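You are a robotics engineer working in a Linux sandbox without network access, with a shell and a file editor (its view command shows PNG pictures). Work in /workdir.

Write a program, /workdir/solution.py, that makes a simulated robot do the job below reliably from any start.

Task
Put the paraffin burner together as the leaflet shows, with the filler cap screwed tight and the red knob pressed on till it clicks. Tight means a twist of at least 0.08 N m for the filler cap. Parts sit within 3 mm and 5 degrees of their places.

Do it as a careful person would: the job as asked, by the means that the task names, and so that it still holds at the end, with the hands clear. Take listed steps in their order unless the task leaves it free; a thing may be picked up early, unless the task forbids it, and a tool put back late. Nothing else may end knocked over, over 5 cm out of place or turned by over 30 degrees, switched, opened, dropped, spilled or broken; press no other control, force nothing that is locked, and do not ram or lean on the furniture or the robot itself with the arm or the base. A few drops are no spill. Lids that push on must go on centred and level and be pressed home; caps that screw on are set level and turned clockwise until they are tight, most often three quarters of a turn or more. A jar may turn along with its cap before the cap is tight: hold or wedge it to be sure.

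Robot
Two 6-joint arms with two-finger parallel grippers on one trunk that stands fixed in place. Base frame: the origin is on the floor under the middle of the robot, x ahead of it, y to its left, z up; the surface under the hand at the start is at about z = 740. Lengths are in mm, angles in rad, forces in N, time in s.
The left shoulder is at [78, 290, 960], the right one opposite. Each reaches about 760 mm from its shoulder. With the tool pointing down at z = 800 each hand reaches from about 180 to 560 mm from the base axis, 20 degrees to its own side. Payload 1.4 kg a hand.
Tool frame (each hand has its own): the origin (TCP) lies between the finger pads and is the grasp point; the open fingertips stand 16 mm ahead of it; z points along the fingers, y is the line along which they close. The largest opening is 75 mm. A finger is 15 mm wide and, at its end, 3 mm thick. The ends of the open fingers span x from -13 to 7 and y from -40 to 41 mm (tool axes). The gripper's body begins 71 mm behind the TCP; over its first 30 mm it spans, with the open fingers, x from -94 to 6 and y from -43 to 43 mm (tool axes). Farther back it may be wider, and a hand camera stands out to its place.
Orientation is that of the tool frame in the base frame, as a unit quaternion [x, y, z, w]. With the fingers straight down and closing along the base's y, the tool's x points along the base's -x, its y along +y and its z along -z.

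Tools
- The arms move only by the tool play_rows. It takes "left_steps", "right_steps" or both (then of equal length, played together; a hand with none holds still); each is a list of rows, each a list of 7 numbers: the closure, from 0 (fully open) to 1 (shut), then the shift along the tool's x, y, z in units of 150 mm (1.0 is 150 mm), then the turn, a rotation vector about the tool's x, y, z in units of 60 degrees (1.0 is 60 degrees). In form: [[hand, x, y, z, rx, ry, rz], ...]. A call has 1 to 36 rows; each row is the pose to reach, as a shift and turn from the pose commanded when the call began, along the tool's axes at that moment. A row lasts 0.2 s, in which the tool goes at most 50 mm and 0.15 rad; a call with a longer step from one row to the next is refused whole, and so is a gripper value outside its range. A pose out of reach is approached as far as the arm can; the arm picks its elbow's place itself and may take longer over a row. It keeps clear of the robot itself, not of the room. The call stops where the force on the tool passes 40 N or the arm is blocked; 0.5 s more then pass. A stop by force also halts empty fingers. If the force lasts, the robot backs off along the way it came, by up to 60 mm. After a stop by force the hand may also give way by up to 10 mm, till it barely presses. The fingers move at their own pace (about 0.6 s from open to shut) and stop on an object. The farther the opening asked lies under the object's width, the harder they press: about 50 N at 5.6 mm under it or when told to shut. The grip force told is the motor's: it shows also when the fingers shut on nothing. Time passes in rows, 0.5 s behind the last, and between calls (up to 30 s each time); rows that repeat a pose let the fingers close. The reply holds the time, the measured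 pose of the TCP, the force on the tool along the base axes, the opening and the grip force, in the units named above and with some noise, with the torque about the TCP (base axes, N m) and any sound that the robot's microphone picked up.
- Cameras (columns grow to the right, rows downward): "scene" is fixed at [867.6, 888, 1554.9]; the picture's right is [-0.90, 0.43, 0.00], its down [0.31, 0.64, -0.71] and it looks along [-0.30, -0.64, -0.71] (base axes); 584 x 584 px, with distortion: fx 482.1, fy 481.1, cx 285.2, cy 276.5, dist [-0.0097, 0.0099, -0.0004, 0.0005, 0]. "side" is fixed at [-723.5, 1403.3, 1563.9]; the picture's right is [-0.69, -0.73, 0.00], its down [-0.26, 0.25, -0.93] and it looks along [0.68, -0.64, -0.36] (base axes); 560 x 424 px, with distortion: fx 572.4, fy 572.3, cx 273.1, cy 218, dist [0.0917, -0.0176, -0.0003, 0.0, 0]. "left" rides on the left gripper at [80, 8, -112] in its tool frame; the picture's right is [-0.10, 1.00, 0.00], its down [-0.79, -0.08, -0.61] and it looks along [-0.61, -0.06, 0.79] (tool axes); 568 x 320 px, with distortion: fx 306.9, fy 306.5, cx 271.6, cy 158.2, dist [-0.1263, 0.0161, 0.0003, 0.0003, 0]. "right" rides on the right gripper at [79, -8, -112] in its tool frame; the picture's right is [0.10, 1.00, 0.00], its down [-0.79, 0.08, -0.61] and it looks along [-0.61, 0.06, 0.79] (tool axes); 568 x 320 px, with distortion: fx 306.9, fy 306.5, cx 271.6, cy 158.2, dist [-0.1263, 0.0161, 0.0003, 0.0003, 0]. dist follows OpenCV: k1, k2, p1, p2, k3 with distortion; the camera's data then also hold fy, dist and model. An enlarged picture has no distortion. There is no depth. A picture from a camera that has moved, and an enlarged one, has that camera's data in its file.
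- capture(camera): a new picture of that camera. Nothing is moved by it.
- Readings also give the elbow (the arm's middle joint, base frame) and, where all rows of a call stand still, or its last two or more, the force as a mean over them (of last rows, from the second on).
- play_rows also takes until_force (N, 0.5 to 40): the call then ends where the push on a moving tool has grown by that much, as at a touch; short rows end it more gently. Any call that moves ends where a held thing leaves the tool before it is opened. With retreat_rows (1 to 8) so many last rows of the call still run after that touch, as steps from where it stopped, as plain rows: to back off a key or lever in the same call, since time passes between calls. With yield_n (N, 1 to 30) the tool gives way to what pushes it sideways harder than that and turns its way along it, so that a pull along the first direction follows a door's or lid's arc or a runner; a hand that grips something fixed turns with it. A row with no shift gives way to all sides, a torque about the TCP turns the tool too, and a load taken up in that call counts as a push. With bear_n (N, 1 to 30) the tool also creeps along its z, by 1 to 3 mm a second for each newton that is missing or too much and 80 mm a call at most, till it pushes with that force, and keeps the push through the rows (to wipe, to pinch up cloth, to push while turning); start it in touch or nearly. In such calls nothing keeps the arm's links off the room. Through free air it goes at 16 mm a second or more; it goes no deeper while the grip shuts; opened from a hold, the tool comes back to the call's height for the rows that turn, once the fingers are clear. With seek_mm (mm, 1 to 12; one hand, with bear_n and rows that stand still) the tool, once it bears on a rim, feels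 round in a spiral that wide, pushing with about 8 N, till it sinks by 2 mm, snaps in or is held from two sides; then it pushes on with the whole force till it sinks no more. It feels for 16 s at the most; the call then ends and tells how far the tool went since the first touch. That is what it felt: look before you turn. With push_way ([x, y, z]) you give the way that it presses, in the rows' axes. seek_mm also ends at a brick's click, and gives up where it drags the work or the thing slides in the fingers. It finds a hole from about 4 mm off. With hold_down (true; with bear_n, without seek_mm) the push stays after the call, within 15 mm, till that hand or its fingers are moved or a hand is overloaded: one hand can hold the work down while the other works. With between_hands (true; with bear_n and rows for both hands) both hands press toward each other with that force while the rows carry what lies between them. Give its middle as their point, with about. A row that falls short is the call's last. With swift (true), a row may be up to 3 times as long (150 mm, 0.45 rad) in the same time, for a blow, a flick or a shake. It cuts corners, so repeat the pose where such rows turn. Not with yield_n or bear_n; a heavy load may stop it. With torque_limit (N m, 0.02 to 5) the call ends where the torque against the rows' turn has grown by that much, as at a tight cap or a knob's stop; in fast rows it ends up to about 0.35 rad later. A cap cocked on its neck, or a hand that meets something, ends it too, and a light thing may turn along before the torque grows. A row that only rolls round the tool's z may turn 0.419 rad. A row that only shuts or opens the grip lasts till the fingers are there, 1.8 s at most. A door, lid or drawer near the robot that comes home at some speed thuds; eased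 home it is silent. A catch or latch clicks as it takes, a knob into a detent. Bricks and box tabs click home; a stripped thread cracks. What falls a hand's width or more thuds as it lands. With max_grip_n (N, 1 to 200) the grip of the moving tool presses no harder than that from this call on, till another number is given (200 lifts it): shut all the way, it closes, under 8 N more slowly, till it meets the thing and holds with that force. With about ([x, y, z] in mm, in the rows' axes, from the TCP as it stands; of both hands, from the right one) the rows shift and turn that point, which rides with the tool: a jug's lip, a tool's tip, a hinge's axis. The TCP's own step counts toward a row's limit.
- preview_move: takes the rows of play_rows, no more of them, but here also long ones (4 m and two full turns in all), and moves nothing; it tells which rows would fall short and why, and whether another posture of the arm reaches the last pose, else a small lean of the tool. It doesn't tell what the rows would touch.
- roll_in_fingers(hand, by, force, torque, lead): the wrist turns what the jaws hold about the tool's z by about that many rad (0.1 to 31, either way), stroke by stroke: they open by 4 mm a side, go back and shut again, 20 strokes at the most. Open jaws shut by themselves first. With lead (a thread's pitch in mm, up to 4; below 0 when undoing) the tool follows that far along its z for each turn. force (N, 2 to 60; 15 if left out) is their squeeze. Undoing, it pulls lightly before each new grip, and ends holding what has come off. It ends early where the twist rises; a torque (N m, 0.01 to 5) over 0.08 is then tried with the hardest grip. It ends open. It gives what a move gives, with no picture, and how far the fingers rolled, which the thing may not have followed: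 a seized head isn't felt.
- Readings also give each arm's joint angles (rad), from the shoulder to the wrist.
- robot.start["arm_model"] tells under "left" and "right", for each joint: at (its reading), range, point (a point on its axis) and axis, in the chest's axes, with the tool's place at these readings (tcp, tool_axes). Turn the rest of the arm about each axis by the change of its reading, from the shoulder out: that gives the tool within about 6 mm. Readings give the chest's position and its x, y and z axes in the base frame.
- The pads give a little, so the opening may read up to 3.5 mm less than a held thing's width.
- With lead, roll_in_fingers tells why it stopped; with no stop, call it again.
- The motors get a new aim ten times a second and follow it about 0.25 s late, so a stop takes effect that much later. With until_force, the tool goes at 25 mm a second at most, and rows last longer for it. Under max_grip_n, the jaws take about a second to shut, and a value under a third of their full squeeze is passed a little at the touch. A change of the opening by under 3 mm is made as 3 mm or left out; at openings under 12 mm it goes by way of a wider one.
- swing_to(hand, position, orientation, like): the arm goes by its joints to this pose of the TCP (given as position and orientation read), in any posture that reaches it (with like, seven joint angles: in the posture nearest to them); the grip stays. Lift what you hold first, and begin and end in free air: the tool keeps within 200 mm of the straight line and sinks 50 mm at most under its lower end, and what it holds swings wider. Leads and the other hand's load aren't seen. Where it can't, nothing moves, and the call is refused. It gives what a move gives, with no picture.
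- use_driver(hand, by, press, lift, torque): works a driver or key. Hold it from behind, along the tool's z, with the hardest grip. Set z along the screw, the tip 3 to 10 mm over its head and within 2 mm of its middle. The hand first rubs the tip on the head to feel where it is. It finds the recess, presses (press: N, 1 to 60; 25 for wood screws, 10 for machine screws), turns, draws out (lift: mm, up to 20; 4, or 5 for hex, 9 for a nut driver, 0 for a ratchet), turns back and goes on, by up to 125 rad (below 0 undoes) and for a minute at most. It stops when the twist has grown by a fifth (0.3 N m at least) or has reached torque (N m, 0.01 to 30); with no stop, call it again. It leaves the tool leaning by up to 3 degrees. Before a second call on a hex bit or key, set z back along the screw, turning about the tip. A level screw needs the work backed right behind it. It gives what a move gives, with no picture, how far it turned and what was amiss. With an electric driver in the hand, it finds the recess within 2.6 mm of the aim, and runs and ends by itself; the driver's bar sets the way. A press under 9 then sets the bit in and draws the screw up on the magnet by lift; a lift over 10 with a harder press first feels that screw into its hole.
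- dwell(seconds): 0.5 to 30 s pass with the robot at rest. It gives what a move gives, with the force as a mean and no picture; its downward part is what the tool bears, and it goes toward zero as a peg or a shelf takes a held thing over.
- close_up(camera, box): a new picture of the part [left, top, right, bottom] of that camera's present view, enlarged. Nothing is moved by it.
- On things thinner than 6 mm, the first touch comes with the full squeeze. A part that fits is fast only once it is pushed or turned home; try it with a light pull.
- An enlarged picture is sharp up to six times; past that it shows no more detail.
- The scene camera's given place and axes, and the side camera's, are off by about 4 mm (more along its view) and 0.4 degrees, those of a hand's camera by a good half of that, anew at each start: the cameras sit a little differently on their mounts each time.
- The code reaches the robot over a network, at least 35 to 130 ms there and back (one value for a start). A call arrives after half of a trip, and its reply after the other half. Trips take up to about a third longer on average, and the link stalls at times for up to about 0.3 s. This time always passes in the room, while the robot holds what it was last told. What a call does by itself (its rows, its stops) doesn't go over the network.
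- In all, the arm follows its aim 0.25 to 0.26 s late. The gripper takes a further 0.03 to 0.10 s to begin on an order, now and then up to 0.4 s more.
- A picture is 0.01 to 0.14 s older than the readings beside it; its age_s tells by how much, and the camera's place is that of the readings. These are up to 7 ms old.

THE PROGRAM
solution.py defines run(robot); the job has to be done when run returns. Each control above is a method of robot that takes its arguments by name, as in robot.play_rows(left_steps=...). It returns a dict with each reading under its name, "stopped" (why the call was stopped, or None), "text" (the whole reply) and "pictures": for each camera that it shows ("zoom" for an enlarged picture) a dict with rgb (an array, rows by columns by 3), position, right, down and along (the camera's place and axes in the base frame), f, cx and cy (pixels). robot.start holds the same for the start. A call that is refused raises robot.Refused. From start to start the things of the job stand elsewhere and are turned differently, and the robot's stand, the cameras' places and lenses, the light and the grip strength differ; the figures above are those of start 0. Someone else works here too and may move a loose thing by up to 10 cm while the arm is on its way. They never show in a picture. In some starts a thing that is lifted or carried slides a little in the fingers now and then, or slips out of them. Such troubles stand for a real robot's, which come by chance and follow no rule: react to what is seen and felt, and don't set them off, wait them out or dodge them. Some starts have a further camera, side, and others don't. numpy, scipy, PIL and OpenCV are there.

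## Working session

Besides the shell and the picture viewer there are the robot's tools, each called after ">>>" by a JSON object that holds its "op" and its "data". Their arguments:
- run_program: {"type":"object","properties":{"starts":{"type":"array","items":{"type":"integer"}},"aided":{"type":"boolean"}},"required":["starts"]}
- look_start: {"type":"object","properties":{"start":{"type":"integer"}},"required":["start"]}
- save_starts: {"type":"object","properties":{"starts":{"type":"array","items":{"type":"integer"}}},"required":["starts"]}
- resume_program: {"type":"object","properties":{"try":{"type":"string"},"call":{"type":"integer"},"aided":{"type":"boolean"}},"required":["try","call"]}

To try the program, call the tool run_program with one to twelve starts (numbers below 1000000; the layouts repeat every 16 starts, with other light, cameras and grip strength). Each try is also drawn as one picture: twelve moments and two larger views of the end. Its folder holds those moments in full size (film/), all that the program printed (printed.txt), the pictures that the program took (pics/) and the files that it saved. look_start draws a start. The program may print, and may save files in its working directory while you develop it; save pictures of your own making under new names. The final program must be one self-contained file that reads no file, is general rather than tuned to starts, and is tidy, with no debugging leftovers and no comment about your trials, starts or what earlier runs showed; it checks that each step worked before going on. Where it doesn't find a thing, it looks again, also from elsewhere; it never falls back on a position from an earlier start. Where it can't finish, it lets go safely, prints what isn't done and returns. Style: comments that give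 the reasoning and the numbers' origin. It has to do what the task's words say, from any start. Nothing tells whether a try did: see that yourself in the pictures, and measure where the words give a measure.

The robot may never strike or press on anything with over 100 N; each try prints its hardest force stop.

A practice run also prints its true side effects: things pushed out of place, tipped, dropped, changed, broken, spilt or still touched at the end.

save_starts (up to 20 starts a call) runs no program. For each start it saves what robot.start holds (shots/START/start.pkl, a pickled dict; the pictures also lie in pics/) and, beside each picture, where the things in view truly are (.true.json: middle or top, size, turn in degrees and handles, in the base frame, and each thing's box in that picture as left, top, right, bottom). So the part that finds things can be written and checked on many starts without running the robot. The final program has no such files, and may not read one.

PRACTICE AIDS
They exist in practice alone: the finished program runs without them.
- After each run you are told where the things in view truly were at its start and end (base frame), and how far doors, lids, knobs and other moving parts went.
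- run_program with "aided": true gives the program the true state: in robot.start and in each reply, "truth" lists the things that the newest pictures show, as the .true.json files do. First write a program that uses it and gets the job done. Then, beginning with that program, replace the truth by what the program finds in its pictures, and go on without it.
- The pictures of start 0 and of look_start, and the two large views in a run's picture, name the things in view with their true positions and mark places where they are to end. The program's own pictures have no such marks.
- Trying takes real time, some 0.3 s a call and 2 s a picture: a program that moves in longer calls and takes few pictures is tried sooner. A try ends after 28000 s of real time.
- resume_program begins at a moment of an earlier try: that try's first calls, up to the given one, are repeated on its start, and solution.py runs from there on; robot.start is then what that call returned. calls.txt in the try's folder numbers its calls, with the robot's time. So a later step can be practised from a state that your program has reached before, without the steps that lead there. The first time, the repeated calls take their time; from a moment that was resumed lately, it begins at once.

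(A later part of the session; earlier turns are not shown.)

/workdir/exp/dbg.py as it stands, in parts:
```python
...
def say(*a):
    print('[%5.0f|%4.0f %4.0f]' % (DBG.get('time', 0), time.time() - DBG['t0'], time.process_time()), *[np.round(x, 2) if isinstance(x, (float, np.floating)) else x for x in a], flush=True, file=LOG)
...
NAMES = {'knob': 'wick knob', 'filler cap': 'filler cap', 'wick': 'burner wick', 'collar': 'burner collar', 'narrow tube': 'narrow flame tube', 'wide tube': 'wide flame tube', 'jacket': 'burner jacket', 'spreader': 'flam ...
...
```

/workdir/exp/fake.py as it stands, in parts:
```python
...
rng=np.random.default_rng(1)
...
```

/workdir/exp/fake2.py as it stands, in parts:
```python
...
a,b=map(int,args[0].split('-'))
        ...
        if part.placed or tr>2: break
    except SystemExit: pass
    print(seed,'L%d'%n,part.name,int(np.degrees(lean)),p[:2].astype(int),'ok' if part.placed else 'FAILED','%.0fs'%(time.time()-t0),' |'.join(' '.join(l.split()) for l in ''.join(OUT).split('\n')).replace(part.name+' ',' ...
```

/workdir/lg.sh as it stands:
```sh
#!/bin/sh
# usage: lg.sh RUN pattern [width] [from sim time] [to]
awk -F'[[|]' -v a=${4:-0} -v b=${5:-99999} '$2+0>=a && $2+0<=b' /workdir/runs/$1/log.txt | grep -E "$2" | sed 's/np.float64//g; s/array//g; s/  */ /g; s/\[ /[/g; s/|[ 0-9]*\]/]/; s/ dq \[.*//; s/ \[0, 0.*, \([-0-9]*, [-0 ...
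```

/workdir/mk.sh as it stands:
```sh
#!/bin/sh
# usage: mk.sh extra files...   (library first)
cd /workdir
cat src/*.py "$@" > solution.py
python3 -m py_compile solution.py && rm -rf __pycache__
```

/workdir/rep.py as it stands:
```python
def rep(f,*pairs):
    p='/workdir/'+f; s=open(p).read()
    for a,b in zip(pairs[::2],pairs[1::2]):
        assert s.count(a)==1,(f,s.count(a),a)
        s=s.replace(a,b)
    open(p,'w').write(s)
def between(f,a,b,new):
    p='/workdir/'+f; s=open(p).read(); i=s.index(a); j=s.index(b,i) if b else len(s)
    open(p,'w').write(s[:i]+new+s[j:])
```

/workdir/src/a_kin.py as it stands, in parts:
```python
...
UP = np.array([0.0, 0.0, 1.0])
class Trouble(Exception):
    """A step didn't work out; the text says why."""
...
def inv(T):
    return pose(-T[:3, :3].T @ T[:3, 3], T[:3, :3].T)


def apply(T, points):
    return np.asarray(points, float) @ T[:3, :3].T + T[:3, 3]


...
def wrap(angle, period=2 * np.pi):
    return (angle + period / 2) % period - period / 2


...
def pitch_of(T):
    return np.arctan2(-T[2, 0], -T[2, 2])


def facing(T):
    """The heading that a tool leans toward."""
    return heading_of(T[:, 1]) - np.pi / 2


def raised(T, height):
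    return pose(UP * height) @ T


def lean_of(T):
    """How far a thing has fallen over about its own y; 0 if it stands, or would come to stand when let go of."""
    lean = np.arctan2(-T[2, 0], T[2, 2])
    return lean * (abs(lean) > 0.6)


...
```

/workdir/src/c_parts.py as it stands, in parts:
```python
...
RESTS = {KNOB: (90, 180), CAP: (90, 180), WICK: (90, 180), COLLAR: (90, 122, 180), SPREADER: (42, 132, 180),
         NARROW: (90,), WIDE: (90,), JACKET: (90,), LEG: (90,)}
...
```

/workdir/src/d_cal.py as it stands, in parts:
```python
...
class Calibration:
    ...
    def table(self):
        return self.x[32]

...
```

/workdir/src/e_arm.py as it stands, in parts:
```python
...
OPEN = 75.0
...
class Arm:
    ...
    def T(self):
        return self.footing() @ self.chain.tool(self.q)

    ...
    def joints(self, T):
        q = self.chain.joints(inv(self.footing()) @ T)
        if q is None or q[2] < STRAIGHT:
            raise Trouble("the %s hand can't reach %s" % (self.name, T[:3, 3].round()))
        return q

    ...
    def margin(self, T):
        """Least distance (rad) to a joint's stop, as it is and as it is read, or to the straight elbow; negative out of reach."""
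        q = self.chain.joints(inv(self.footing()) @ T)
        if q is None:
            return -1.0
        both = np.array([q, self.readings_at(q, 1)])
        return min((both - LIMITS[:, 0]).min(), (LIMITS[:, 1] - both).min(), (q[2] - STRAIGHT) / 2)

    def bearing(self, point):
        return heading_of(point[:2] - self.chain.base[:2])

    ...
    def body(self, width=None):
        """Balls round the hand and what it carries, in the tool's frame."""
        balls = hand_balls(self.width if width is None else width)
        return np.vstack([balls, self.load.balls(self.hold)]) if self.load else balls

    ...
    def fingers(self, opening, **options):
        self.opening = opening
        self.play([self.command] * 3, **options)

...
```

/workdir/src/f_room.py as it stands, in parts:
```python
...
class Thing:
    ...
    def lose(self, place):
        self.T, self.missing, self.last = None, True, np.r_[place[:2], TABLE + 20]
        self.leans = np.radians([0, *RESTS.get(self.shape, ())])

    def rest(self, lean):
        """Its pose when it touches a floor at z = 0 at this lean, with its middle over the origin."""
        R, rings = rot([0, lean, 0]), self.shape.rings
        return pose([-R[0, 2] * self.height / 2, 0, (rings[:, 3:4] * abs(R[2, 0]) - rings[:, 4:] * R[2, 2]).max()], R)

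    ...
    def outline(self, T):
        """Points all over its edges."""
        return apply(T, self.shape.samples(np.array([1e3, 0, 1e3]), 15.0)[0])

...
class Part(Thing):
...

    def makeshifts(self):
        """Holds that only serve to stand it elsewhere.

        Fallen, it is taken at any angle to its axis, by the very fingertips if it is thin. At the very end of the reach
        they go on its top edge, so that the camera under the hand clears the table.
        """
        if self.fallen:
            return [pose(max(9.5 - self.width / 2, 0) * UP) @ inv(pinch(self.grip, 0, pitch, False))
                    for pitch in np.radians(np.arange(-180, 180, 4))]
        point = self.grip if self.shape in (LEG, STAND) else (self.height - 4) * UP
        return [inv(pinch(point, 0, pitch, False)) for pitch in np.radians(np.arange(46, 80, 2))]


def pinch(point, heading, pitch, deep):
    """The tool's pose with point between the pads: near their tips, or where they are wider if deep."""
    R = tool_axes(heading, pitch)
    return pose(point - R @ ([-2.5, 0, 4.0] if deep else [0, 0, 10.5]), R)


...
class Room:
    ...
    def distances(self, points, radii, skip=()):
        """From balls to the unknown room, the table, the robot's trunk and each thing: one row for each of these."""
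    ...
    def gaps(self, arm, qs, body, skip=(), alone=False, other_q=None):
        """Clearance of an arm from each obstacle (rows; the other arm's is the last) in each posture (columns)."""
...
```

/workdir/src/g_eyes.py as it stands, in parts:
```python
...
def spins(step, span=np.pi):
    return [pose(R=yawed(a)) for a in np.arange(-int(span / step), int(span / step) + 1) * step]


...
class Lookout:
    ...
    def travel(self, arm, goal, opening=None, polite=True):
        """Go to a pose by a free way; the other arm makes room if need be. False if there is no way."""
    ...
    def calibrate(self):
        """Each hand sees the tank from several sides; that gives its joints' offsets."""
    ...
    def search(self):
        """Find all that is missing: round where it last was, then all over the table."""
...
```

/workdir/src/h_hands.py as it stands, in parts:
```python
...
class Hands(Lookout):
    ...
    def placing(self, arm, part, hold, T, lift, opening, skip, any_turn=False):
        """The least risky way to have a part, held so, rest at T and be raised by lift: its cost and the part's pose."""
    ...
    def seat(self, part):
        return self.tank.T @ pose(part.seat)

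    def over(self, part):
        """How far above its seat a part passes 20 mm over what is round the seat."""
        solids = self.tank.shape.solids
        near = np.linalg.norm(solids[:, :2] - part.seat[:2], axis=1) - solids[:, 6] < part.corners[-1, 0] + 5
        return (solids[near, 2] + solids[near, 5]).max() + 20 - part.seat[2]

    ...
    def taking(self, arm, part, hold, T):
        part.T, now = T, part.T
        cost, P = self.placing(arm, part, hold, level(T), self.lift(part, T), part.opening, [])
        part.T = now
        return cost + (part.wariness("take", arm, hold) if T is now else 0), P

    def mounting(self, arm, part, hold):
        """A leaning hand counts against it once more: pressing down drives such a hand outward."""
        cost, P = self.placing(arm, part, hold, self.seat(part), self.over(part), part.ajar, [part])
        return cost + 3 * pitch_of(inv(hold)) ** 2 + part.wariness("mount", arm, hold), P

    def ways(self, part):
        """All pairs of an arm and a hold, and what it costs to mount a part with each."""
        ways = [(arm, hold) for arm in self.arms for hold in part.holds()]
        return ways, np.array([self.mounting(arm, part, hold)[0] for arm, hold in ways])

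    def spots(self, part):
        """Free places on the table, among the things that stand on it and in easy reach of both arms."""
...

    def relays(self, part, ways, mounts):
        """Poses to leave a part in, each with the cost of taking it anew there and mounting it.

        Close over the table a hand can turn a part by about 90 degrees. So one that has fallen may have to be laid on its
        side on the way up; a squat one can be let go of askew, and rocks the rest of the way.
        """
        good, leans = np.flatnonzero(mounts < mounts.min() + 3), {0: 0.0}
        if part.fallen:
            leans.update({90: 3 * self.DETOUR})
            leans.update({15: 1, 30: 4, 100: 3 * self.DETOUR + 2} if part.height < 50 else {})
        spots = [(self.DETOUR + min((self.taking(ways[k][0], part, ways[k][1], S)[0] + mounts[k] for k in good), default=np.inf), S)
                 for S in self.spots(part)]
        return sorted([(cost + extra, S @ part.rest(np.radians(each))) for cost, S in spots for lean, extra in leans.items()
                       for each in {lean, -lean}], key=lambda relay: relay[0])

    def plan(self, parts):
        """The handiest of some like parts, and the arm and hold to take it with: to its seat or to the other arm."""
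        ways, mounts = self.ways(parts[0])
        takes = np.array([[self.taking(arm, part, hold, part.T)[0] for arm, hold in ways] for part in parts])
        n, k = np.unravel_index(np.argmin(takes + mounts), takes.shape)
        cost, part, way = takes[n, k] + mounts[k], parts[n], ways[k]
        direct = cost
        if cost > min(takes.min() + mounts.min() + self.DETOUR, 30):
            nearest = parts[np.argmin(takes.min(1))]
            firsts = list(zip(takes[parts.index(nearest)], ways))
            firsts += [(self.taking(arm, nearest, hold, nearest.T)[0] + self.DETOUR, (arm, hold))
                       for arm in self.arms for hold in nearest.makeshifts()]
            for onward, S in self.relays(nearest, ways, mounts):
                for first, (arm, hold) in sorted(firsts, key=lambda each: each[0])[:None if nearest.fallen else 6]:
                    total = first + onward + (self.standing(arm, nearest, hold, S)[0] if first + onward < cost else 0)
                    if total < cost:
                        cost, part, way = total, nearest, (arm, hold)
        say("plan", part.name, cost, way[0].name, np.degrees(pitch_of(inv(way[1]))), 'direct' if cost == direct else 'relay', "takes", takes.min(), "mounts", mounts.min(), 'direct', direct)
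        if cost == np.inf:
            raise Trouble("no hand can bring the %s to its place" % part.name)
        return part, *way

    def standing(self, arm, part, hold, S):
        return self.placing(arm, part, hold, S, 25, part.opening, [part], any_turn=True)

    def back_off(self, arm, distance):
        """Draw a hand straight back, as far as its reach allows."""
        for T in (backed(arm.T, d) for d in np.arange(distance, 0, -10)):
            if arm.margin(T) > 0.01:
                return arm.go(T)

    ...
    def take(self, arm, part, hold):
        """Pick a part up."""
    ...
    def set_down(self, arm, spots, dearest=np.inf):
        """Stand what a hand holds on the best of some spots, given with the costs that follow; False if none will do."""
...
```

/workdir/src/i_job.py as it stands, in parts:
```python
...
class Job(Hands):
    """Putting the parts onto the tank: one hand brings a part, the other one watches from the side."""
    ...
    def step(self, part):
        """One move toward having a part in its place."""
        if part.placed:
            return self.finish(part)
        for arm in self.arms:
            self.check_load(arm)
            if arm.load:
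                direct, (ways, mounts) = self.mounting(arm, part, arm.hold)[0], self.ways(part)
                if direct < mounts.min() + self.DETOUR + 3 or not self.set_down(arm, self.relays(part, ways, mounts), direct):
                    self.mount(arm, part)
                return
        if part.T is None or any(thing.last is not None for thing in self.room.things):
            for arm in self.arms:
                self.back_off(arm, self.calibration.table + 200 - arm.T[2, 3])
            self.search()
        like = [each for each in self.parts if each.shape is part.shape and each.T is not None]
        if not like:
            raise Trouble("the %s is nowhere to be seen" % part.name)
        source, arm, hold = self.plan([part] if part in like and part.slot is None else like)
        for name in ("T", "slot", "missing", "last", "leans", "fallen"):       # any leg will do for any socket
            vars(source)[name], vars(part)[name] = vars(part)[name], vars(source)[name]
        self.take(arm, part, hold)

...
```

```bash
cd /workdir && python3 - <<'E'
from rep import *
between('src/h_hands.py','    def relays(self','    def plan(self','''    def relays(self, part, ways, mounts):
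        """Poses to leave a part in, each with the cost of taking it anew there and mounting it.

        Close over the table a hand can turn a part by about 90 degrees. So one that has fallen may first have to be laid
        where it can be taken at about 50 degrees to its axis. A squat one can be let go of askew, and rocks the rest.
        """
        good, squat, relays = np.flatnonzero(mounts < mounts.min() + 3), part.fallen and part.height < 50, []
        slants = [(arm, inv(pinch(part.grip, 0, pitch, False))) for arm in self.arms for pitch in (-0.87, 0.98)]
        for S in self.spots(part):
            cost = self.DETOUR + min((self.taking(ways[k][0], part, ways[k][1], S)[0] + mounts[k] for k in good), default=np.inf)
            relays += [(cost + 16 * askew ** 2, S @ part.rest(askew)) for askew in (0, 0.25, -0.25, 0.5, -0.5)[:1 + 4 * squat]]
            for V in spins(np.pi / 6, 3.0) if part.fallen else ():
                # 4 mm up, where the fingertips clear the table even round a leg. This is the last resort.
                poses = [raised(S, 4) @ V @ part.rest(np.pi / 2 + askew) for askew in (0, 0.17)[:1 + squat]]
                again = min(self.taking(arm, part, hold, poses[0])[0] for arm, hold in slants)
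                relays += [(8 * self.DETOUR + again + 2 * k, P) for k, P in enumerate(poses)]
        return sorted(relays, key=lambda relay: relay[0])

''')
rep('src/h_hands.py','any_turn=True)','any_turn=not lean_of(S))')
rep('exp/fake2.py',"    except SystemExit: pass\n","""    except SystemExit: pass
    if not part.placed and part.T is not None:
        names=['fence','floor','trunk']+[t.name for t in job.room.things if t.T is not None and t is not part]
        d=job.room.distances(part.outline(part.T),0,[part]).min(1); OUT.append(str([(a,int(b)) for a,b in zip(names,d) if b<60 and a!='floor']))
        OUT.append(str([(int(np.linalg.norm(p[:2]-a.chain.base[:2])),int(np.degrees(wrap(facing(part.T)-a.bearing(p),np.pi)))) for a in job.arms]))
""")
E
export OMP_NUM_THREADS=1; (timeout 570 python3 exp/fake2.py 0-22 > /tmp/f1 2>&1 &  timeout 570 python3 exp/fake2.py 22-44 > /tmp/f2 2>&1; wait); cat /tmp/f1 /tmp/f2 | cut -c1-190
```

```text
0 L13 knob 180 [519 331] ok 88s  |77.0 l148 ->[315 18][100 49 -12] |35.6 r-52 ->[289 -78][-14 -38 60] NOFACE |5.4 l 20
1 L7 filler cap 180 [450  70] ok 25s  |75.0 l140 ->[435 48][ 90 49 -26] |14.8 r 68
2 L13 wick 90 [ 542 -164] ok 28s  |71.7 r-80 ->[549 -9][-100 20 -1] |23.9 l-52 ->[471 285][-14 -38 79] |2.2 l 20
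3 L12 collar 90 [529 -46] ok 24s  |25.0 l-40 ->[470 374][-14 -25 79] |5.7 l 20
4 L11 narrow tube 90 [625  28] ok 20s  |39.4 l-56 ->[290 250][ 0 -56 -80] NOFACE |1.7 l 10
5 L10 wide tube 90 [348 328] ok 5s  |8.8 l 52
6 L7 jacket 90 [ 321 -214] ok 3s  |9.4 r 60
7 L15 spreader 132 [ 428 -170] ok 31s  |66.7 l-92 ->[392 33][-90 -3 9] |62.5 r 68 ->[ 320 -124][ 90 -22 56] |60.6 r 68 ->[ 320 -124][ 90 -22 56] |60.6 r 68 (direct inf)
8 L11 leg 90 [560 -36] FAILED 6s  |82.7 l132 !there is no way to bring the to its place !there is no way to bring the to its place !there is no way to bring the to its place
9 L6 leg 90 [509  31] ok 10s  |79.5 l112 ->[470 79][ 90 24 -62] |27.8 r 60 ->[470 10][ 0 59 0] |1.2 l 20
10 L12 leg 90 [ 493 -121] FAILED 1s  |inf l-25 !no hand can bring the to its place[('holder', 16)][(605, 21), (469, -45)]
11 L2 knob 90 [349 280] ok 40s  |38.8 l-60 ->[352 216][-29 -31 -44] |4.9 l 10
12 L9 filler cap 90 [439 292] ok 55s  |68.2 l108 ->[350 199][ 90 18 -71] |34.5 l 80 ->[406 42][29 52 15] |5.0 l 0
13 L14 wick 180 [641 270] FAILED 9s  |inf l-25 !no hand can bring the to its place[('tank', 16), ('leaflet', 15)][(582, 39), (814, -8)]
14 L2 collar 180 [266 -97] ok 38s  |69.5 r144 ->[320 -8][90 53 42] |24.9 l-48 ->[324 12][-14 -33 79] |5.1 l 10
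15 L14 narrow tube 90 [409 187] ok 22s  |68.9 r128 ->[320 -83][90 40 50] |13.9 r 68
16 L8 wide tube 90 [501 267] ok 7s  |69.3 l100 ->[440 300][90 10 90] |7.9 l 60
17 L11 jacket 90 [591 -64] FAILED 2s  |inf l-25 !no hand can bring the to its place[('leaflet', 40), ('leg holder', 40), ('leg', 44), ('leg', 41), ('leg', 50)][(645, 47), (581, -10)]
18 L14 spreader 132 [527  55] ok 42s  |66.6 r-92 ->[392 -43][-90 -4 -8] |62.5 l 68 ->[320 84][ 90 -21 -50] |60.5 l 68 ->[320 84][ 90 -24 -50] |60.5 l 68 ->[320 84][ 90 -20 -50] |60.5 l 68 (d
19 L9 leg 90 [524  29] ok 5s  |28.5 l 80 (direct inf)
20 L14 leg 90 [587  36] FAILED 15s  |84.2 r136 !there is no way to bring the to its place !there is no way to bring the to its place !there is no way to bring the to its place
21 L4 leg 90 [422 -77] ok 11s  |25.1 l 76 (direct inf)
22 L12 knob 90 [333 141] ok 7s  |10.7 l 68
23 L0 filler cap 180 [476  14] ok 54s  |75.0 l-132 ->[358 44][-100 -33 71] |14.5 l 60
24 L6 wick 90 [482 154] ok 18s  |26.7 l-72 ->[377 470][-29 -43 78] |2.3 l 20
25 L8 collar 90 [ 683 -373] FAILED 7s  |inf l-25 !no hand can bring the to its place[('narrow tube', 40)][(917, -63), (627, 76)]
26 L13 narrow tube 90 [453  44] ok 18s  |20.9 r-40 ->[350 -50][ 0 -40 80] |1.2 l 20
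27 L0 wide tube 90 [248 257] ok 12s  |65.7 l-92 ->[370 -85][-90 -3 -9] |8.4 r 68
28 L10 jacket 90 [568 169] FAILED 6s  |86.6 l-84 !there is no way to the |inf l-25 !no hand can bring the to its place[('tank', 40)][(525, -41), (692, 81)]
29 L14 spreader 42 [454   2] ok 16s  |61.1 r 68 ->[320 -64][ 90 -21 48] |60.6 r 68 (direct inf)
30 L1 leg 90 [ 381 -105] ok 13s  |23.5 r 76 ->[410 -80][ 0 74 15] |1.2 l 20
31 L8 leg 90 [ 503 -158] ok 9s  |76.8 r100 ->[ 350 -149][90 12 62] |22.9 r 76 (direct inf)
32 L14 leg 90 [507  86] ok 18s  |77.8 l108 ->[320 79][ 90 18 -50] |22.4 l 80 (direct inf)
33 L14 knob 90 [497 383] ok 10s  |12.9 l 68
34 L1 filler cap 90 [426 104] FAILED 7s  |inf l-25 !no hand can bring the to its place[('tank', 8)][(415, 28), (546, -47)]
35 L1 wick 90 [529  80] ok 40s  |67.3 l108 ->[440 32][ 90 19 -55] |21.6 r-40 ->[440 10][ 0 -38 -100] |1.8 l 10
36 L6 collar 90 [478 115] ok 17s  |27.2 l-56 ->[467 37][-14 -41 -99] NOFACE |5.8 l 20
37 L2 narrow tube 90 [464 148] FAILED 4s  |inf l-25 !no hand can bring the to its place[('tank', 13), ('leaflet', 41)][(431, 3), (603, -65)]
38 L3 wide tube 90 [126 539] ok 21s  |66.2 l 92 ->[220 280][90 2 7] |5.4 l 52
39 L15 jacket 90 [628  37] FAILED 2s  |inf l-25 !no hand can bring the to its place[('tank', 38)][(626, -49), (661, 74)]
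40 L8 spreader 180 [401  66] ok 55s  |68.7 l-128 ->[387 202][-90 -37 77] |62.9 l 68 ->[357 22][ 90 -22 -77] |61.8 l 68 ->[357 22][ 90 -23 -77] |61.8 l 68 ->[357 22][ 90 -21 -77] |61.8 l 68 (
41 L10 leg 90 [408  29] ok 5s  |27.4 l 80 (direct inf)
42 L1 leg 90 [497 -55] ok 17s  |78.7 r108 ->[ 470 -179][90 17 74] |25.7 r 80 (direct inf)
43 L8 leg 90 [523 -37] FAILED 5s  |80.3 r116 !there is no way to bring the to its place !there is no way to bring the to its place !there is no way to bring the to its place
```

```bash
cd /workdir && python3 - <<'E'
from rep import *
between('src/h_hands.py','    def relays(self','    def standing(self','''    def relays(self, part):
        """Poses to leave a part in, each after the cost of taking it anew there and mounting it; cheapest first.

        Close over the table a hand can turn a part by about 90 degrees. So one that has fallen may first have to be laid
        where it can be taken at about 50 degrees to its axis. A squat one can be let go of askew, and rocks the rest.
        """
        (ways, mounts), squat, relays = self.ways(part), part.height < 50, []
        good = np.flatnonzero(mounts < mounts.min() + 3)
        slants = [(arm, part.slanted(pitch)) for arm in self.arms for pitch in (-0.87, 0.98)]
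        for S in self.spots(part):
            if not part.fallen:
                costs = [self.taking(ways[k][0], part, ways[k][1], S)[0] + mounts[k] for k in good]
                relays.append((self.DETOUR + min(costs, default=np.inf), S))
                continue
            relays += [(16 * askew ** 2, S @ part.rest(askew)) for askew in (0, 0.25, -0.25, 0.5, -0.5)[:1 + 4 * squat]]
            for V in spins(np.pi / 6, 3.0):
                # The last resort; 6 mm up, where the fingertips clear the table even round a leg.
                poses = [raised(S, 6) @ V @ part.rest(np.pi / 2 + askew) for askew in (0, 0.17)[:1 + squat]]
                again = min(self.taking(arm, part, hold, poses[0])[0] for arm, hold in slants)
                relays += [(7 * self.DETOUR + again + 2 * k, P) for k, P in enumerate(poses)]
        return sorted(relays, key=lambda relay: relay[0])

    def plan(self, parts):
        """The handiest of some like parts, and the arm and hold to take it with: to its seat or to a better spot."""
        ways, mounts = self.ways(parts[0])
        takes = np.array([[self.taking(arm, part, hold, part.T)[0] for arm, hold in ways] for part in parts])
        n, k = np.unravel_index(np.argmin(takes + mounts), takes.shape)
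        cost, part, way = takes[n, k] + mounts[k], parts[n], ways[k]
        direct = cost
        if cost > min(takes.min() + mounts.min() + self.DETOUR, 30):
            nearest = parts[np.argmin(takes.min(1))]
            firsts = list(zip(takes[parts.index(nearest)], ways))
            firsts += [(self.taking(arm, nearest, hold, nearest.T)[0] + self.DETOUR, (arm, hold))
                       for arm in self.arms for hold in nearest.makeshifts()]
            firsts = sorted(firsts, key=lambda each: each[0])[:None if nearest.fallen else 6]
            for onward, S in self.relays(nearest):
                for first, (arm, hold) in firsts:
                    total = first + onward + (self.standing(arm, nearest, hold, S)[0] if first + onward < cost else 0)
                    if total < cost:
                        cost, part, way = total, nearest, (arm, hold)
        say("plan", part.name, cost, way[0].name, np.degrees(pitch_of(inv(way[1]))), 'direct' if cost == direct else 'relay', "takes", takes.min(), "mounts", mounts.min(), 'direct', direct)
        if cost == np.inf:
            raise Trouble("no hand can bring the %s to its place" % part.name)
        return part, *way

''')
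rep('src/h_hands.py','''        cost, P = self.placing(arm, part, hold, self.seat(part), self.over(part), part.ajar, [part])
''','''        if part.fallen:       # it is stood up first, and then taken with a firmer grip
            return np.inf, None
        cost, P = self.placing(arm, part, hold, self.seat(part), self.over(part), part.ajar, [part])
''')
between('src/f_room.py','    def makeshifts(self','        point = self.grip if self.shape','''    def slanted(self, pitch):
        """A hold for when it has fallen; by the very fingertips if it is thin, so that they clear the table."""
        return raised(inv(pinch(self.grip, 0, pitch, False)), max(9.5 - self.width / 2, 0))

    def makeshifts(self):
        """Holds that only serve to stand it elsewhere.

        Fallen, it may be taken at any angle to its axis. At the very end of the reach the fingertips go on its top edge,
        so that the camera under the hand clears the table.
        """
        if self.fallen:
            return [self.slanted(pitch) for pitch in np.radians(np.arange(-180, 180, 4))]
''')
rep('src/i_job.py','''                direct, (ways, mounts) = self.mounting(arm, part, arm.hold)[0], self.ways(part)
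                if direct < mounts.min() + self.DETOUR + 3 or not self.set_down(arm, self.relays(part, ways, mounts), direct):
''','''                direct = self.mounting(arm, part, arm.hold)[0]
                if direct < self.ways(part)[1].min() + self.DETOUR + 3 or not self.set_down(arm, self.relays(part), direct):
''')
E
cat > exp/e13.py <<'E'

# practice only: let parts fall on purpose, then run the recovery till they stand again
def run(robot):
    job = Job(robot); seed = int(robot.start['left_position'][0] * 10 + robot.start['left_position'][1] * 100); rng = np.random.default_rng(abs(seed))
    job.calibrate()
    job.search()
    def tr(part): return [(t['centre'], t['tilt']) for arm in ('scene', 'left', 'right') for t in robot.capture(camera=arm).get('truth', []) if t['name'] == NAMES[part.name] and t['centre'][2] != 819][:1]
    parts = [p for p in job.parts if p.name in WHICH] if WHICH else job.parts[:10]
    for part in parts:
        say('=====', part.name)
        try:
            if part.T is None: continue
            p, arm, hold = job.plan([part]); job.take(arm, part, hold)
            lean = rng.choice(np.radians(RESTS[part.shape])) if part.round else 0
            part.fallen = True; spots = job.spots(part)[:6]; part.fallen = False
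            for k in rng.permutation(len(spots)):
                S = spots[k]; tip = (rng.uniform(.9, 1.5) if lean < 1.6 else rng.uniform(1.5, 2.0)) * (1 if pitch_of(inv(arm.hold)) < .1 else -1) * part.round
                pitch = np.clip(pitch_of(inv(arm.hold)) + tip, -1.35, 1.35)
                G = pinch(S[:3, 3] + UP * (110 if abs(pitch) > 1 else 75), arm.bearing(S[:3, 3]) + rng.choice([-1, 1]) * (1.6 if pitch < 0 else .5), pitch, False)
                if arm.margin(G) > .03 and job.room.gaps(arm, [arm.joints(G)], arm.body(), alone=True).min() > 15 and job.travel(arm, G): break
            arm.fingers(part.opening); arm.load = None; part.lose(arm.T[:3, 3]); robot.dwell(seconds=3)
            say('DROPPED', part.name, tr(part))
        except Trouble as e:
            say('SETUP FAILED', e)
        troubles = 0
        while troubles < 3 and (part.T is None or part.fallen):
            try:
                if part.T is None and not any(a.load for a in job.arms):
                    for arm in job.arms: job.back_off(arm, job.calibration.table + 200 - arm.T[2, 3])
                    job.search()
                    say('FOUND', None if part.T is None else (apply(part.T, part.middle), np.degrees(lean_of(part.T))), tr(part))
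                    if part.T is None: troubles = 9
                else:
                    job.step(part)
                    if not any(a.load for a in job.arms): say('LEFT', tr(part))
            except Trouble as e:
                say('TROUBLE', part.name, e, tr(part)); troubles += 1 + 2 * ('no hand' in str(e))
        say('RESULT', part.name, 'ok' if troubles < 3 else 'FAILED', tr(part))
        part.missing = False
        for arm in job.arms:
            if arm.load: arm.fingers(OPEN); arm.load = None
WHICH = []
E
export OMP_NUM_THREADS=1; (timeout 400 python3 exp/fake2.py 0-11 > /tmp/f1 2>&1 &  timeout 400 python3 exp/fake2.py 14-25 > /tmp/f2 2>&1; wait); cat /tmp/f1 /tmp/f2 | cut -c1-170;  ./mk.sh exp/dbg.py exp/e13.py
```

```text
0 L13 knob 180 [519 331] ok 64s  |69.4 l152 ->[315 18][100 53 -12] |17.0 r-52 ->[289 -78][-14 -38 60] NOFACE |5.4 l 20
1 L7 filler cap 180 [450  70] ok 36s  |67.7 l140 ->[435 48][ 90 49 -26] |10.4 r 68 ->[437 37][29 38 0] |7.4 l 28
2 L13 wick 90 [ 542 -164] ok 20s  |64.5 r-80 ->[549 -9][-100 19 -1] |14.7 l-52 ->[471 285][-14 -37 79] |2.2 l 20
3 L12 collar 90 [529 -46] ok 18s  |12.3 l-36 ->[472 314][-14 -21 59] |5.7 l 20
4 L11 narrow tube 90 [625  28] ok 16s  |30.7 l-56 ->[290 310][ 0 -58 -80] |1.7 l 10
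5 L10 wide tube 90 [348 328] ok 12s  |6.1 l 52 ->[440 70][ 0 54 0] |1.4 l 20
6 L7 jacket 90 [ 321 -214] ok 8s  |5.3 r 52 ->[ 590 -110][ 0 52 -15] |5.9 l 52
7 L15 spreader 132 [ 428 -170] ok 40s  |59.5 l-92 ->[392 33][-90 -2 9] |7.7 r 60 ->[378 37][14 47 0] |7.9 l 20
8 L11 leg 90 [560 -36] ok 13s  |72.1 l132 ->[286 280][90 41 65] |15.2 l 76 ->[320 340][ 0 77 45] |0.9 l 10
9 L6 leg 90 [509  31] ok 9s  |68.5 l112 ->[470 79][ 90 22 -62] |19.5 r 60 ->[470 10][ 0 60 0] |1.2 l 20
10 L12 leg 90 [ 493 -121] FAILED 1s  |inf l-25 !no hand can bring the to its place[('holder', 16)][(605, 21), (469, -45)]
14 L2 collar 180 [266 -97] ok 24s  |62.5 r144 ->[320 -8][90 54 42] |12.8 l-48 ->[324 12][-14 -34 79] |5.1 l 10
15 L14 narrow tube 90 [409 187] ok 25s  |61.5 r128 ->[320 -83][90 37 50] |12.3 l-40 ->[320 70][ 0 -41 -80] |0.9 l 10
16 L8 wide tube 90 [501 267] ok 12s  |62.0 l100 ->[440 300][90 10 90] |4.4 l 60 ->[590 280][ 0 60 0] |2.0 l 28
17 L11 jacket 90 [591 -64] FAILED 1s  |inf l-25 !no hand can bring the to its place[('leaflet', 40), ('leg holder', 40), ('leg', 44), ('leg', 41), ('leg', 50)][(645, 47),
18 L14 spreader 132 [527  55] ok 31s  |59.4 r-92 ->[392 -43][-90 -1 -8] |7.7 l 60 ->[378 -47][14 46 0] |7.8 l 20
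19 L9 leg 90 [524  29] ok 6s  |18.5 l 80 ->[620 10][ 0 81 0] |3.5 l 44
20 L14 leg 90 [587  36] ok 16s  |72.9 r136 ->[ 320 -119][90 45 55] |14.2 r 80 ->[590 10][ 0 80 0] |2.7 l 36
21 L4 leg 90 [422 -77] ok 10s  |17.1 l 76 ->[380 -50][ 0 76 0] |1.0 l 10
22 L12 knob 90 [333 141] ok 29s  |9.7 l 68 ->[465 310][29 42 0] |5.5 l 28
23 L0 filler cap 180 [476  14] ok 57s  |67.6 l-132 ->[355 -12][-90 -41 107] |9.1 l 68 ->[407 13][29 40 0] |4.8 l 0
24 L6 wick 90 [482 154] ok 12s  |17.3 l-72 ->[377 470][-29 -43 78] |2.3 l 20
```

```bash
cd /workdir && python3 - <<'E'
from rep import *
between('src/h_hands.py','        (ways, mounts), squat, relays =','        return sorted(relays','''        spots, fallen, part.fallen = self.spots(part), part.fallen, False
        ways, mounts = self.ways(part)
        good = [(*way, mount) for way, mount in zip(ways, mounts) if mount <= mounts.min() + 3]
        relays = [(self.DETOUR + min(self.taking(arm, part, hold, S)[0] + mount for arm, hold, mount in good), S) for S in spots]
        part.fallen, squat = fallen, fallen and part.height < 50
        relays += [(cost + 16 * askew ** 2, S @ part.rest(askew)) for cost, S in relays for askew in (0.25, -0.25, 0.5, -0.5) if squat]
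        for S in (raised(S, 6) @ V for S in spots for V in spins(np.pi / 6, 3.0) if fallen):
            # Laying it down is the last resort. 6 mm up, the fingertips clear the table even round a leg.
            poses = [S @ part.rest(np.pi / 2 + askew) for askew in (0, 0.17)[:1 + squat]]
            again = min(self.taking(arm, part, part.slanted(pitch), poses[0])[0] for arm in self.arms for pitch in (-0.87, 0.98))
            relays += [(8 * self.DETOUR + again + 2 * k, P) for k, P in enumerate(poses)]
''')
E
OMP_NUM_THREADS=1 python3 exp/fake2.py 6-8 | cut -c1-170;  ./mk.sh exp/dbg.py exp/e13.py
```

```text
6 L7 jacket 90 [ 321 -214] ok 9s  |18.2 r 52 ->[ 590 -110][ 0 52 -15] |5.9 l 52
7 L15 spreader 132 [ 428 -170] ok 59s  |66.5 l-92 ->[392 33][-90 -3 9] |22.6 r 60 ->[377 -22][14 45 0] |7.9 l 20
```

>>> {"op": "run_program", "data": {"starts": [60,61,62,63], "aided": true}}

```text
start 60: the program ran to its end; ended at 1689 s after 592 calls; force stops 0; side effects: none; picture: runs/023_start60/film.png
truly, at the start (base frame, mm): paraffin burner tank middle [551.0, 160.0, 791.0], turned -88.0 degrees; burner wick middle [549.0, -336.0, 762.0], turned 97.0 degrees; burner collar middle [490.0, -66.0, 758.0], turned 60.0 degrees; narrow flame tube middle [577.0, -223.0, 773.0], turned 113.0 degrees; wide flame tube middle [687.0, 358.0, 780.0], turned -87.0 degrees; burner jacket middle [615.0, -78.0, 780.0], turned 51.0 degrees; flame spreader middle [460.0, 25.0, 754.0], turned 156.0 degrees; burner leg middle [452.0, -171.0, 819.0], turned -64.0 degrees; burner leg middle [474.0, -216.0, 819.0], turned -64.0 degrees; burner leg middle [496.0, -261.0, 819.0], turned -64.0 degrees; pot stand middle [563.0, 612.0, 753.0], turned 158.0 degrees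; filler cap middle [431.0, 416.0, 749.0], turned 40.0 degrees; wick knob middle [377.0, 183.0, 749.0], turned -173.0 degrees; leg holder middle [474.0, -216.0, 756.0], turned -64.0 degrees
truly, at the end (base frame, mm): paraffin burner tank middle [631.0, 104.0, 791.0], turned -87.0 degrees; burner wick middle [507.0, -334.0, 759.0], turned 93.0 degrees; burner collar middle [473.0, -51.0, 758.0], turned 60.0 degrees; narrow flame tube middle [569.0, -226.0, 773.0], turned 116.0 degrees; wide flame tube middle [685.0, 356.0, 780.0], turned -88.0 degrees; burner jacket middle [600.0, -68.0, 780.0], turned 51.0 degrees; flame spreader middle [423.0, 176.0, 754.0], turned 70.0 degrees; burner leg middle [464.0, -193.0, 830.0], turned -52.0 degrees; burner leg middle [474.0, -219.0, 820.0], turned -63.0 degrees; burner leg middle [495.0, -260.0, 819.0], turned -64.0 degrees; pot stand middle [563.0, 612.0, 753.0], turned 158.0 degrees; filler cap middle [432.0, 418.0, 749.0], turned 40.0 degrees; wick knob middle [495.0, 315.0, 749.0], turned -107.0 degrees; leg holder middle [474.0, -215.0, 756.0], turned -64.0 degrees

start 61: the program ran to its end; ended at 2357 s after 779 calls; force stops 0; side effects: none; picture: runs/023_start61/film.png
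truly, at the start (base frame, mm): paraffin burner tank middle [534.0, 136.0, 791.0], turned -102.0 degrees; burner wick middle [581.0, -83.0, 762.0], turned 3.0 degrees; burner collar middle [385.0, -38.0, 758.0], turned -124.0 degrees; narrow flame tube middle [363.0, -340.0, 773.0], turned -48.0 degrees; wide flame tube middle [358.0, 197.0, 780.0], turned -36.0 degrees; burner jacket middle [253.0, -167.0, 780.0], turned -174.0 degrees; flame spreader middle [644.0, -294.0, 754.0], turned 102.0 degrees; burner leg middle [467.0, -155.0, 819.0], turned -83.0 degrees; burner leg middle [473.0, -205.0, 819.0], turned -83.0 degrees; burner leg middle [479.0, -254.0, 819.0], turned -83.0 degrees; pot stand middle [631.0, 411.0, 753.0], turned 91.0 degrees; filler cap middle [346.0, 275.0, 749.0], turned -165.0 degrees; wick knob middle [462.0, 395.0, 749.0], turned -117.0 degrees; leg holder middle [473.0, -205.0, 756.0], turned -83.0 degrees
truly, at the end (base frame, mm):

start 62: the program ran to its end; ended at 2380 s after 791 calls; force stops 0; side effects: none; picture: runs/023_start62/film.png
truly, at the start (base frame, mm): paraffin burner tank middle [517.0, 268.0, 791.0], turned -89.0 degrees; burner wick middle [534.0, 73.0, 762.0], turned -175.0 degrees; burner collar middle [258.0, -88.0, 758.0], turned -158.0 degrees; narrow flame tube middle [399.0, 135.0, 773.0], turned 34.0 degrees; wide flame tube middle [314.0, 222.0, 780.0], turned 87.0 degrees; burner jacket middle [718.0, -75.0, 780.0], turned 179.0 degrees; flame spreader middle [410.0, -250.0, 754.0], turned -40.0 degrees; burner leg middle [487.0, -148.0, 819.0], turned -84.0 degrees; burner leg middle [492.0, -197.0, 819.0], turned -84.0 degrees; burner leg middle [498.0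, -247.0, 819.0], turned -84.0 degrees; pot stand middle [597.0, 584.0, 753.0], turned -142.0 degrees; filler cap middle [378.0, 421.0, 749.0], turned 31.0 degrees; wick knob middle [283.0, 290.0, 749.0], turned -66.0 degrees; leg holder middle [492.0, -197.0, 756.0], turned -84.0 degrees
truly, at the end (base frame, mm): paraffin burner tank middle [517.0, 268.0, 791.0], turned -89.0 degrees; burner wick middle [533.0, 74.0, 762.0], turned -178.0 degrees; burner collar middle [255.0, -59.0, 758.0], turned -157.0 degrees; narrow flame tube middle [413.0, 6.0, 773.0], turned 54.0 degrees; wide flame tube middle [317.0, 222.0, 780.0], turned 87.0 degrees; burner jacket middle [708.0, -78.0, 780.0], turned 179.0 degrees; flame spreader middle [438.0, 454.0, 754.0], turned 52.0 degrees; burner leg middle [682.0, -112.0, 747.0], turned -156.0 degrees; burner leg middle [698.0, -210.0, 747.0], turned -165.0 degrees; burner leg middle [497.0, -245.0, 819.0], turned -84.0 degrees; pot stand middle [597.0, 584.0, 753.0], turned -142.0 degrees; filler cap middle [297.0, 40.0, 749.0], turned 136.0 degrees; wick knob middle [284.0, 289.0, 749.0], turned -67.0 degrees; leg holder middle [491.0, -195.0, 756.0], turned -84.0 degrees

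start 63: the program ran to its end; ended at 2195 s after 706 calls; force stops 0; side effects: none; picture: runs/023_start63/film.png
truly, at the start (base frame, mm): paraffin burner tank middle [539.0, 186.0, 791.0], turned -168.0 degrees; burner wick middle [516.0, 15.0, 762.0], turned 16.0 degrees; burner collar middle [303.0, -224.0, 758.0], turned -87.0 degrees; narrow flame tube middle [691.0, -217.0, 773.0], turned -150.0 degrees; wide flame tube middle [520.0, 413.0, 780.0], turned -37.0 degrees; burner jacket middle [710.0, -22.0, 780.0], turned 32.0 degrees; flame spreader middle [347.0, -143.0, 754.0], turned -154.0 degrees; burner leg middle [523.0, -175.0, 819.0], turned -99.0 degrees; burner leg middle [515.0, -224.0, 819.0], turned -99.0 degrees; burner leg middle [507.0, -274.0, 819.0], turned -99.0 degrees; pot stand middle [390.0, 601.0, 753.0], turned -128.0 degrees; filler cap middle [406.0, 388.0, 749.0], turned -21.0 degrees; wick knob middle [291.0, 277.0, 749.0], turned 139.0 degrees; leg holder middle [515.0, -224.0, 756.0], turned -99.0 degrees
truly, at the end (base frame, mm):
```

```bash
cd /workdir; for r in 60 61 62 63; do echo == $r; ./lg.sh 023_start$r "DROPPED|FOUND|RESULT|TROUBLE|SETUP|LEFT" 200 | sed 's/\.[0-9]*//g; s/,//g; s/[][()]//g; s/^[0-9]* //' | awk '{printf "%s; ", $0} /^RESULT/{print ""}' | sed 's/DROPPED //; s/RESULT [a-z ]*ok.*/OK/' | cut -c1-330; done
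```

```text
== 60
knob 402 195 753 85; FOUND 412 193 753 86 402 195 753 85; LEFT 495 315 749 0; OK
filler cap 432 418 749 0; FOUND 441 418 748 -0 432 418 749 0; OK
wick 507 -334 759 90; FOUND 513 -338  758 -89 507 -334 759 90; TROUBLE wick no hand can bring the wick to its place 507 -334 759 90; RESULT wick FAILED 507 -334 759 90; 
collar 473 -51 758 0; FOUND 481 -53 757 -0 473 -51 758 0; OK
narrow tube 569 -226 773 0; FOUND 577 -229 772 -0 569 -226 773 0; OK
wide tube 685 356 780 0; FOUND 696 353 780 -0 685 356 780 0; OK
jacket 600 -68 780 0; FOUND 609 -70 779 -0 600 -68 780 0; OK
spreader 423 176 754 132; FOUND 434 174 753 131 423 176 754 132; TROUBLE spreader no hand can bring the spreader to its place 423 176 754 132; RESULT spreader FAILED 423 176 754 132; 
leg 464 -193 830 23; FOUND 170 -263 746 90 464 -193 830 23; TROUBLE leg no hand can bring the leg to its place 464 -193 830 23; RESULT leg FAILED 464 -193 830 23; 
SETUP FAILED there is no way to the leg; OK
== 61
knob 447 382 753 90; FOUND 442 383  752 90 447 382 753 90; LEFT 418 311 749 0; OK
filler cap 455 11 749 180; FOUND 448 7 749 179 455 11 749 180; LEFT 481 369 756 90; TROUBLE filler cap the filler cap isn't where it was 481 369 756 90; FOUND 479 369 755 89 481 369 756 90; LEFT 475 373 749 0; OK
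wick 577 -79 762 0; FOUND 570  -80 761 -0 577 -79 762 0; OK
collar 363 43 758 0; FOUND 357 40  757 -0 363 43 758 0; OK
narrow tube 484 -30 755 90; FOUND 477 -32 754 -90 484 -30 755 90; LEFT ; OK
wide tube ; FOUND 342 195 780 -0 ; OK
jacket ; FOUND 254 -157 779 -0 ; OK
spreader ; FOUND 502 -60 753 -0 ; OK
leg ; FOUND 164 -100 746 -89 ; TROUBLE leg no hand can bring the leg to its place ; RESULT leg FAILED ; 
leg ; FOUND 760 -183 746  89 ; TROUBLE leg no hand can bring the leg to its place ; RESULT leg FAILED ; 
== 62
knob 284 289 749 0; FOUND 284 292 749 -0 284 289 749 0; OK
filler cap 269 150 749 180; FOUND 270 151  749 179 269 150 749 180; TROUBLE filler cap the filler cap isn't where it was 260 202 749 180; FOUND 261 203 749 179 260 202 749 180; LEFT 351 -140 756 90; LEFT 297 40 749 0; OK
wick 533 74 762 0; FOUND 535 72 762 0 533 74 762 0; OK
collar 255 -59 758 0; FOUND 256 -58 758 -0 255 -59 758 0; OK
narrow tube 360 173 755 90; FOUND 362 175 755 89 360 173 755 90; LEFT 412 67 755 90; LEFT 413 6 773 180; OK
wide tube 317 222 780 0; FOUND 318 224 780 -0 317 222 780 0; OK
jacket 707 -78 780 0; FOUND 706 -79 780 -0 707 -78 780 0; OK
spreader 405 -233 757 45; FOUND 399 -235 757 45 405 -233 757 45; LEFT 438 454 754 0; OK
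leg 683 -112 747 90; FOUND 166 -228  746 89 683 -112 747 90; TROUBLE leg no hand can bring the leg to its place 683 -112 747 90; RESULT leg FAILED 683 -112 747 90; 
leg 682 -112 747 90; FOUND 688 -212 746  90 682 -112 747 90; TROUBLE leg no hand can bring the leg to its place 682 -112 747 90; RESULT leg FAILED 682 -112 747 90; 
== 63
knob 288 -62 749 0; FOUND 292 -65 749 -0 288 -62 749 0; OK
filler cap 405 388 749 0; FOUND 412 389 749 -0 405 388 749 0; OK
wick 287 -24 762 180; FOUND 293 -25 762 -0 287 -24 762 180; OK
collar 306 -227 758 0; FOUND 310 -228 758 -0 306 -227 758 0; OK
narrow tube 351 66 755 90; FOUND 357 68  755 90 351 66 755 90; LEFT ; OK
wide tube ; FOUND 389 -19 765 89 ; LEFT ; OK
jacket ; FOUND 705 -26 780 -0 ; OK
spreader ; FOUND 350 -152 754 -0 ; OK
leg ; FOUND 563 -467 746 90 ; TROUBLE leg no hand can bring the leg to its place ; RESULT leg FAILED ; 
leg ; FOUND 645 919  747 89 ; TROUBLE leg no hand can bring the leg to its place ; RESULT leg FAILED ; 
```

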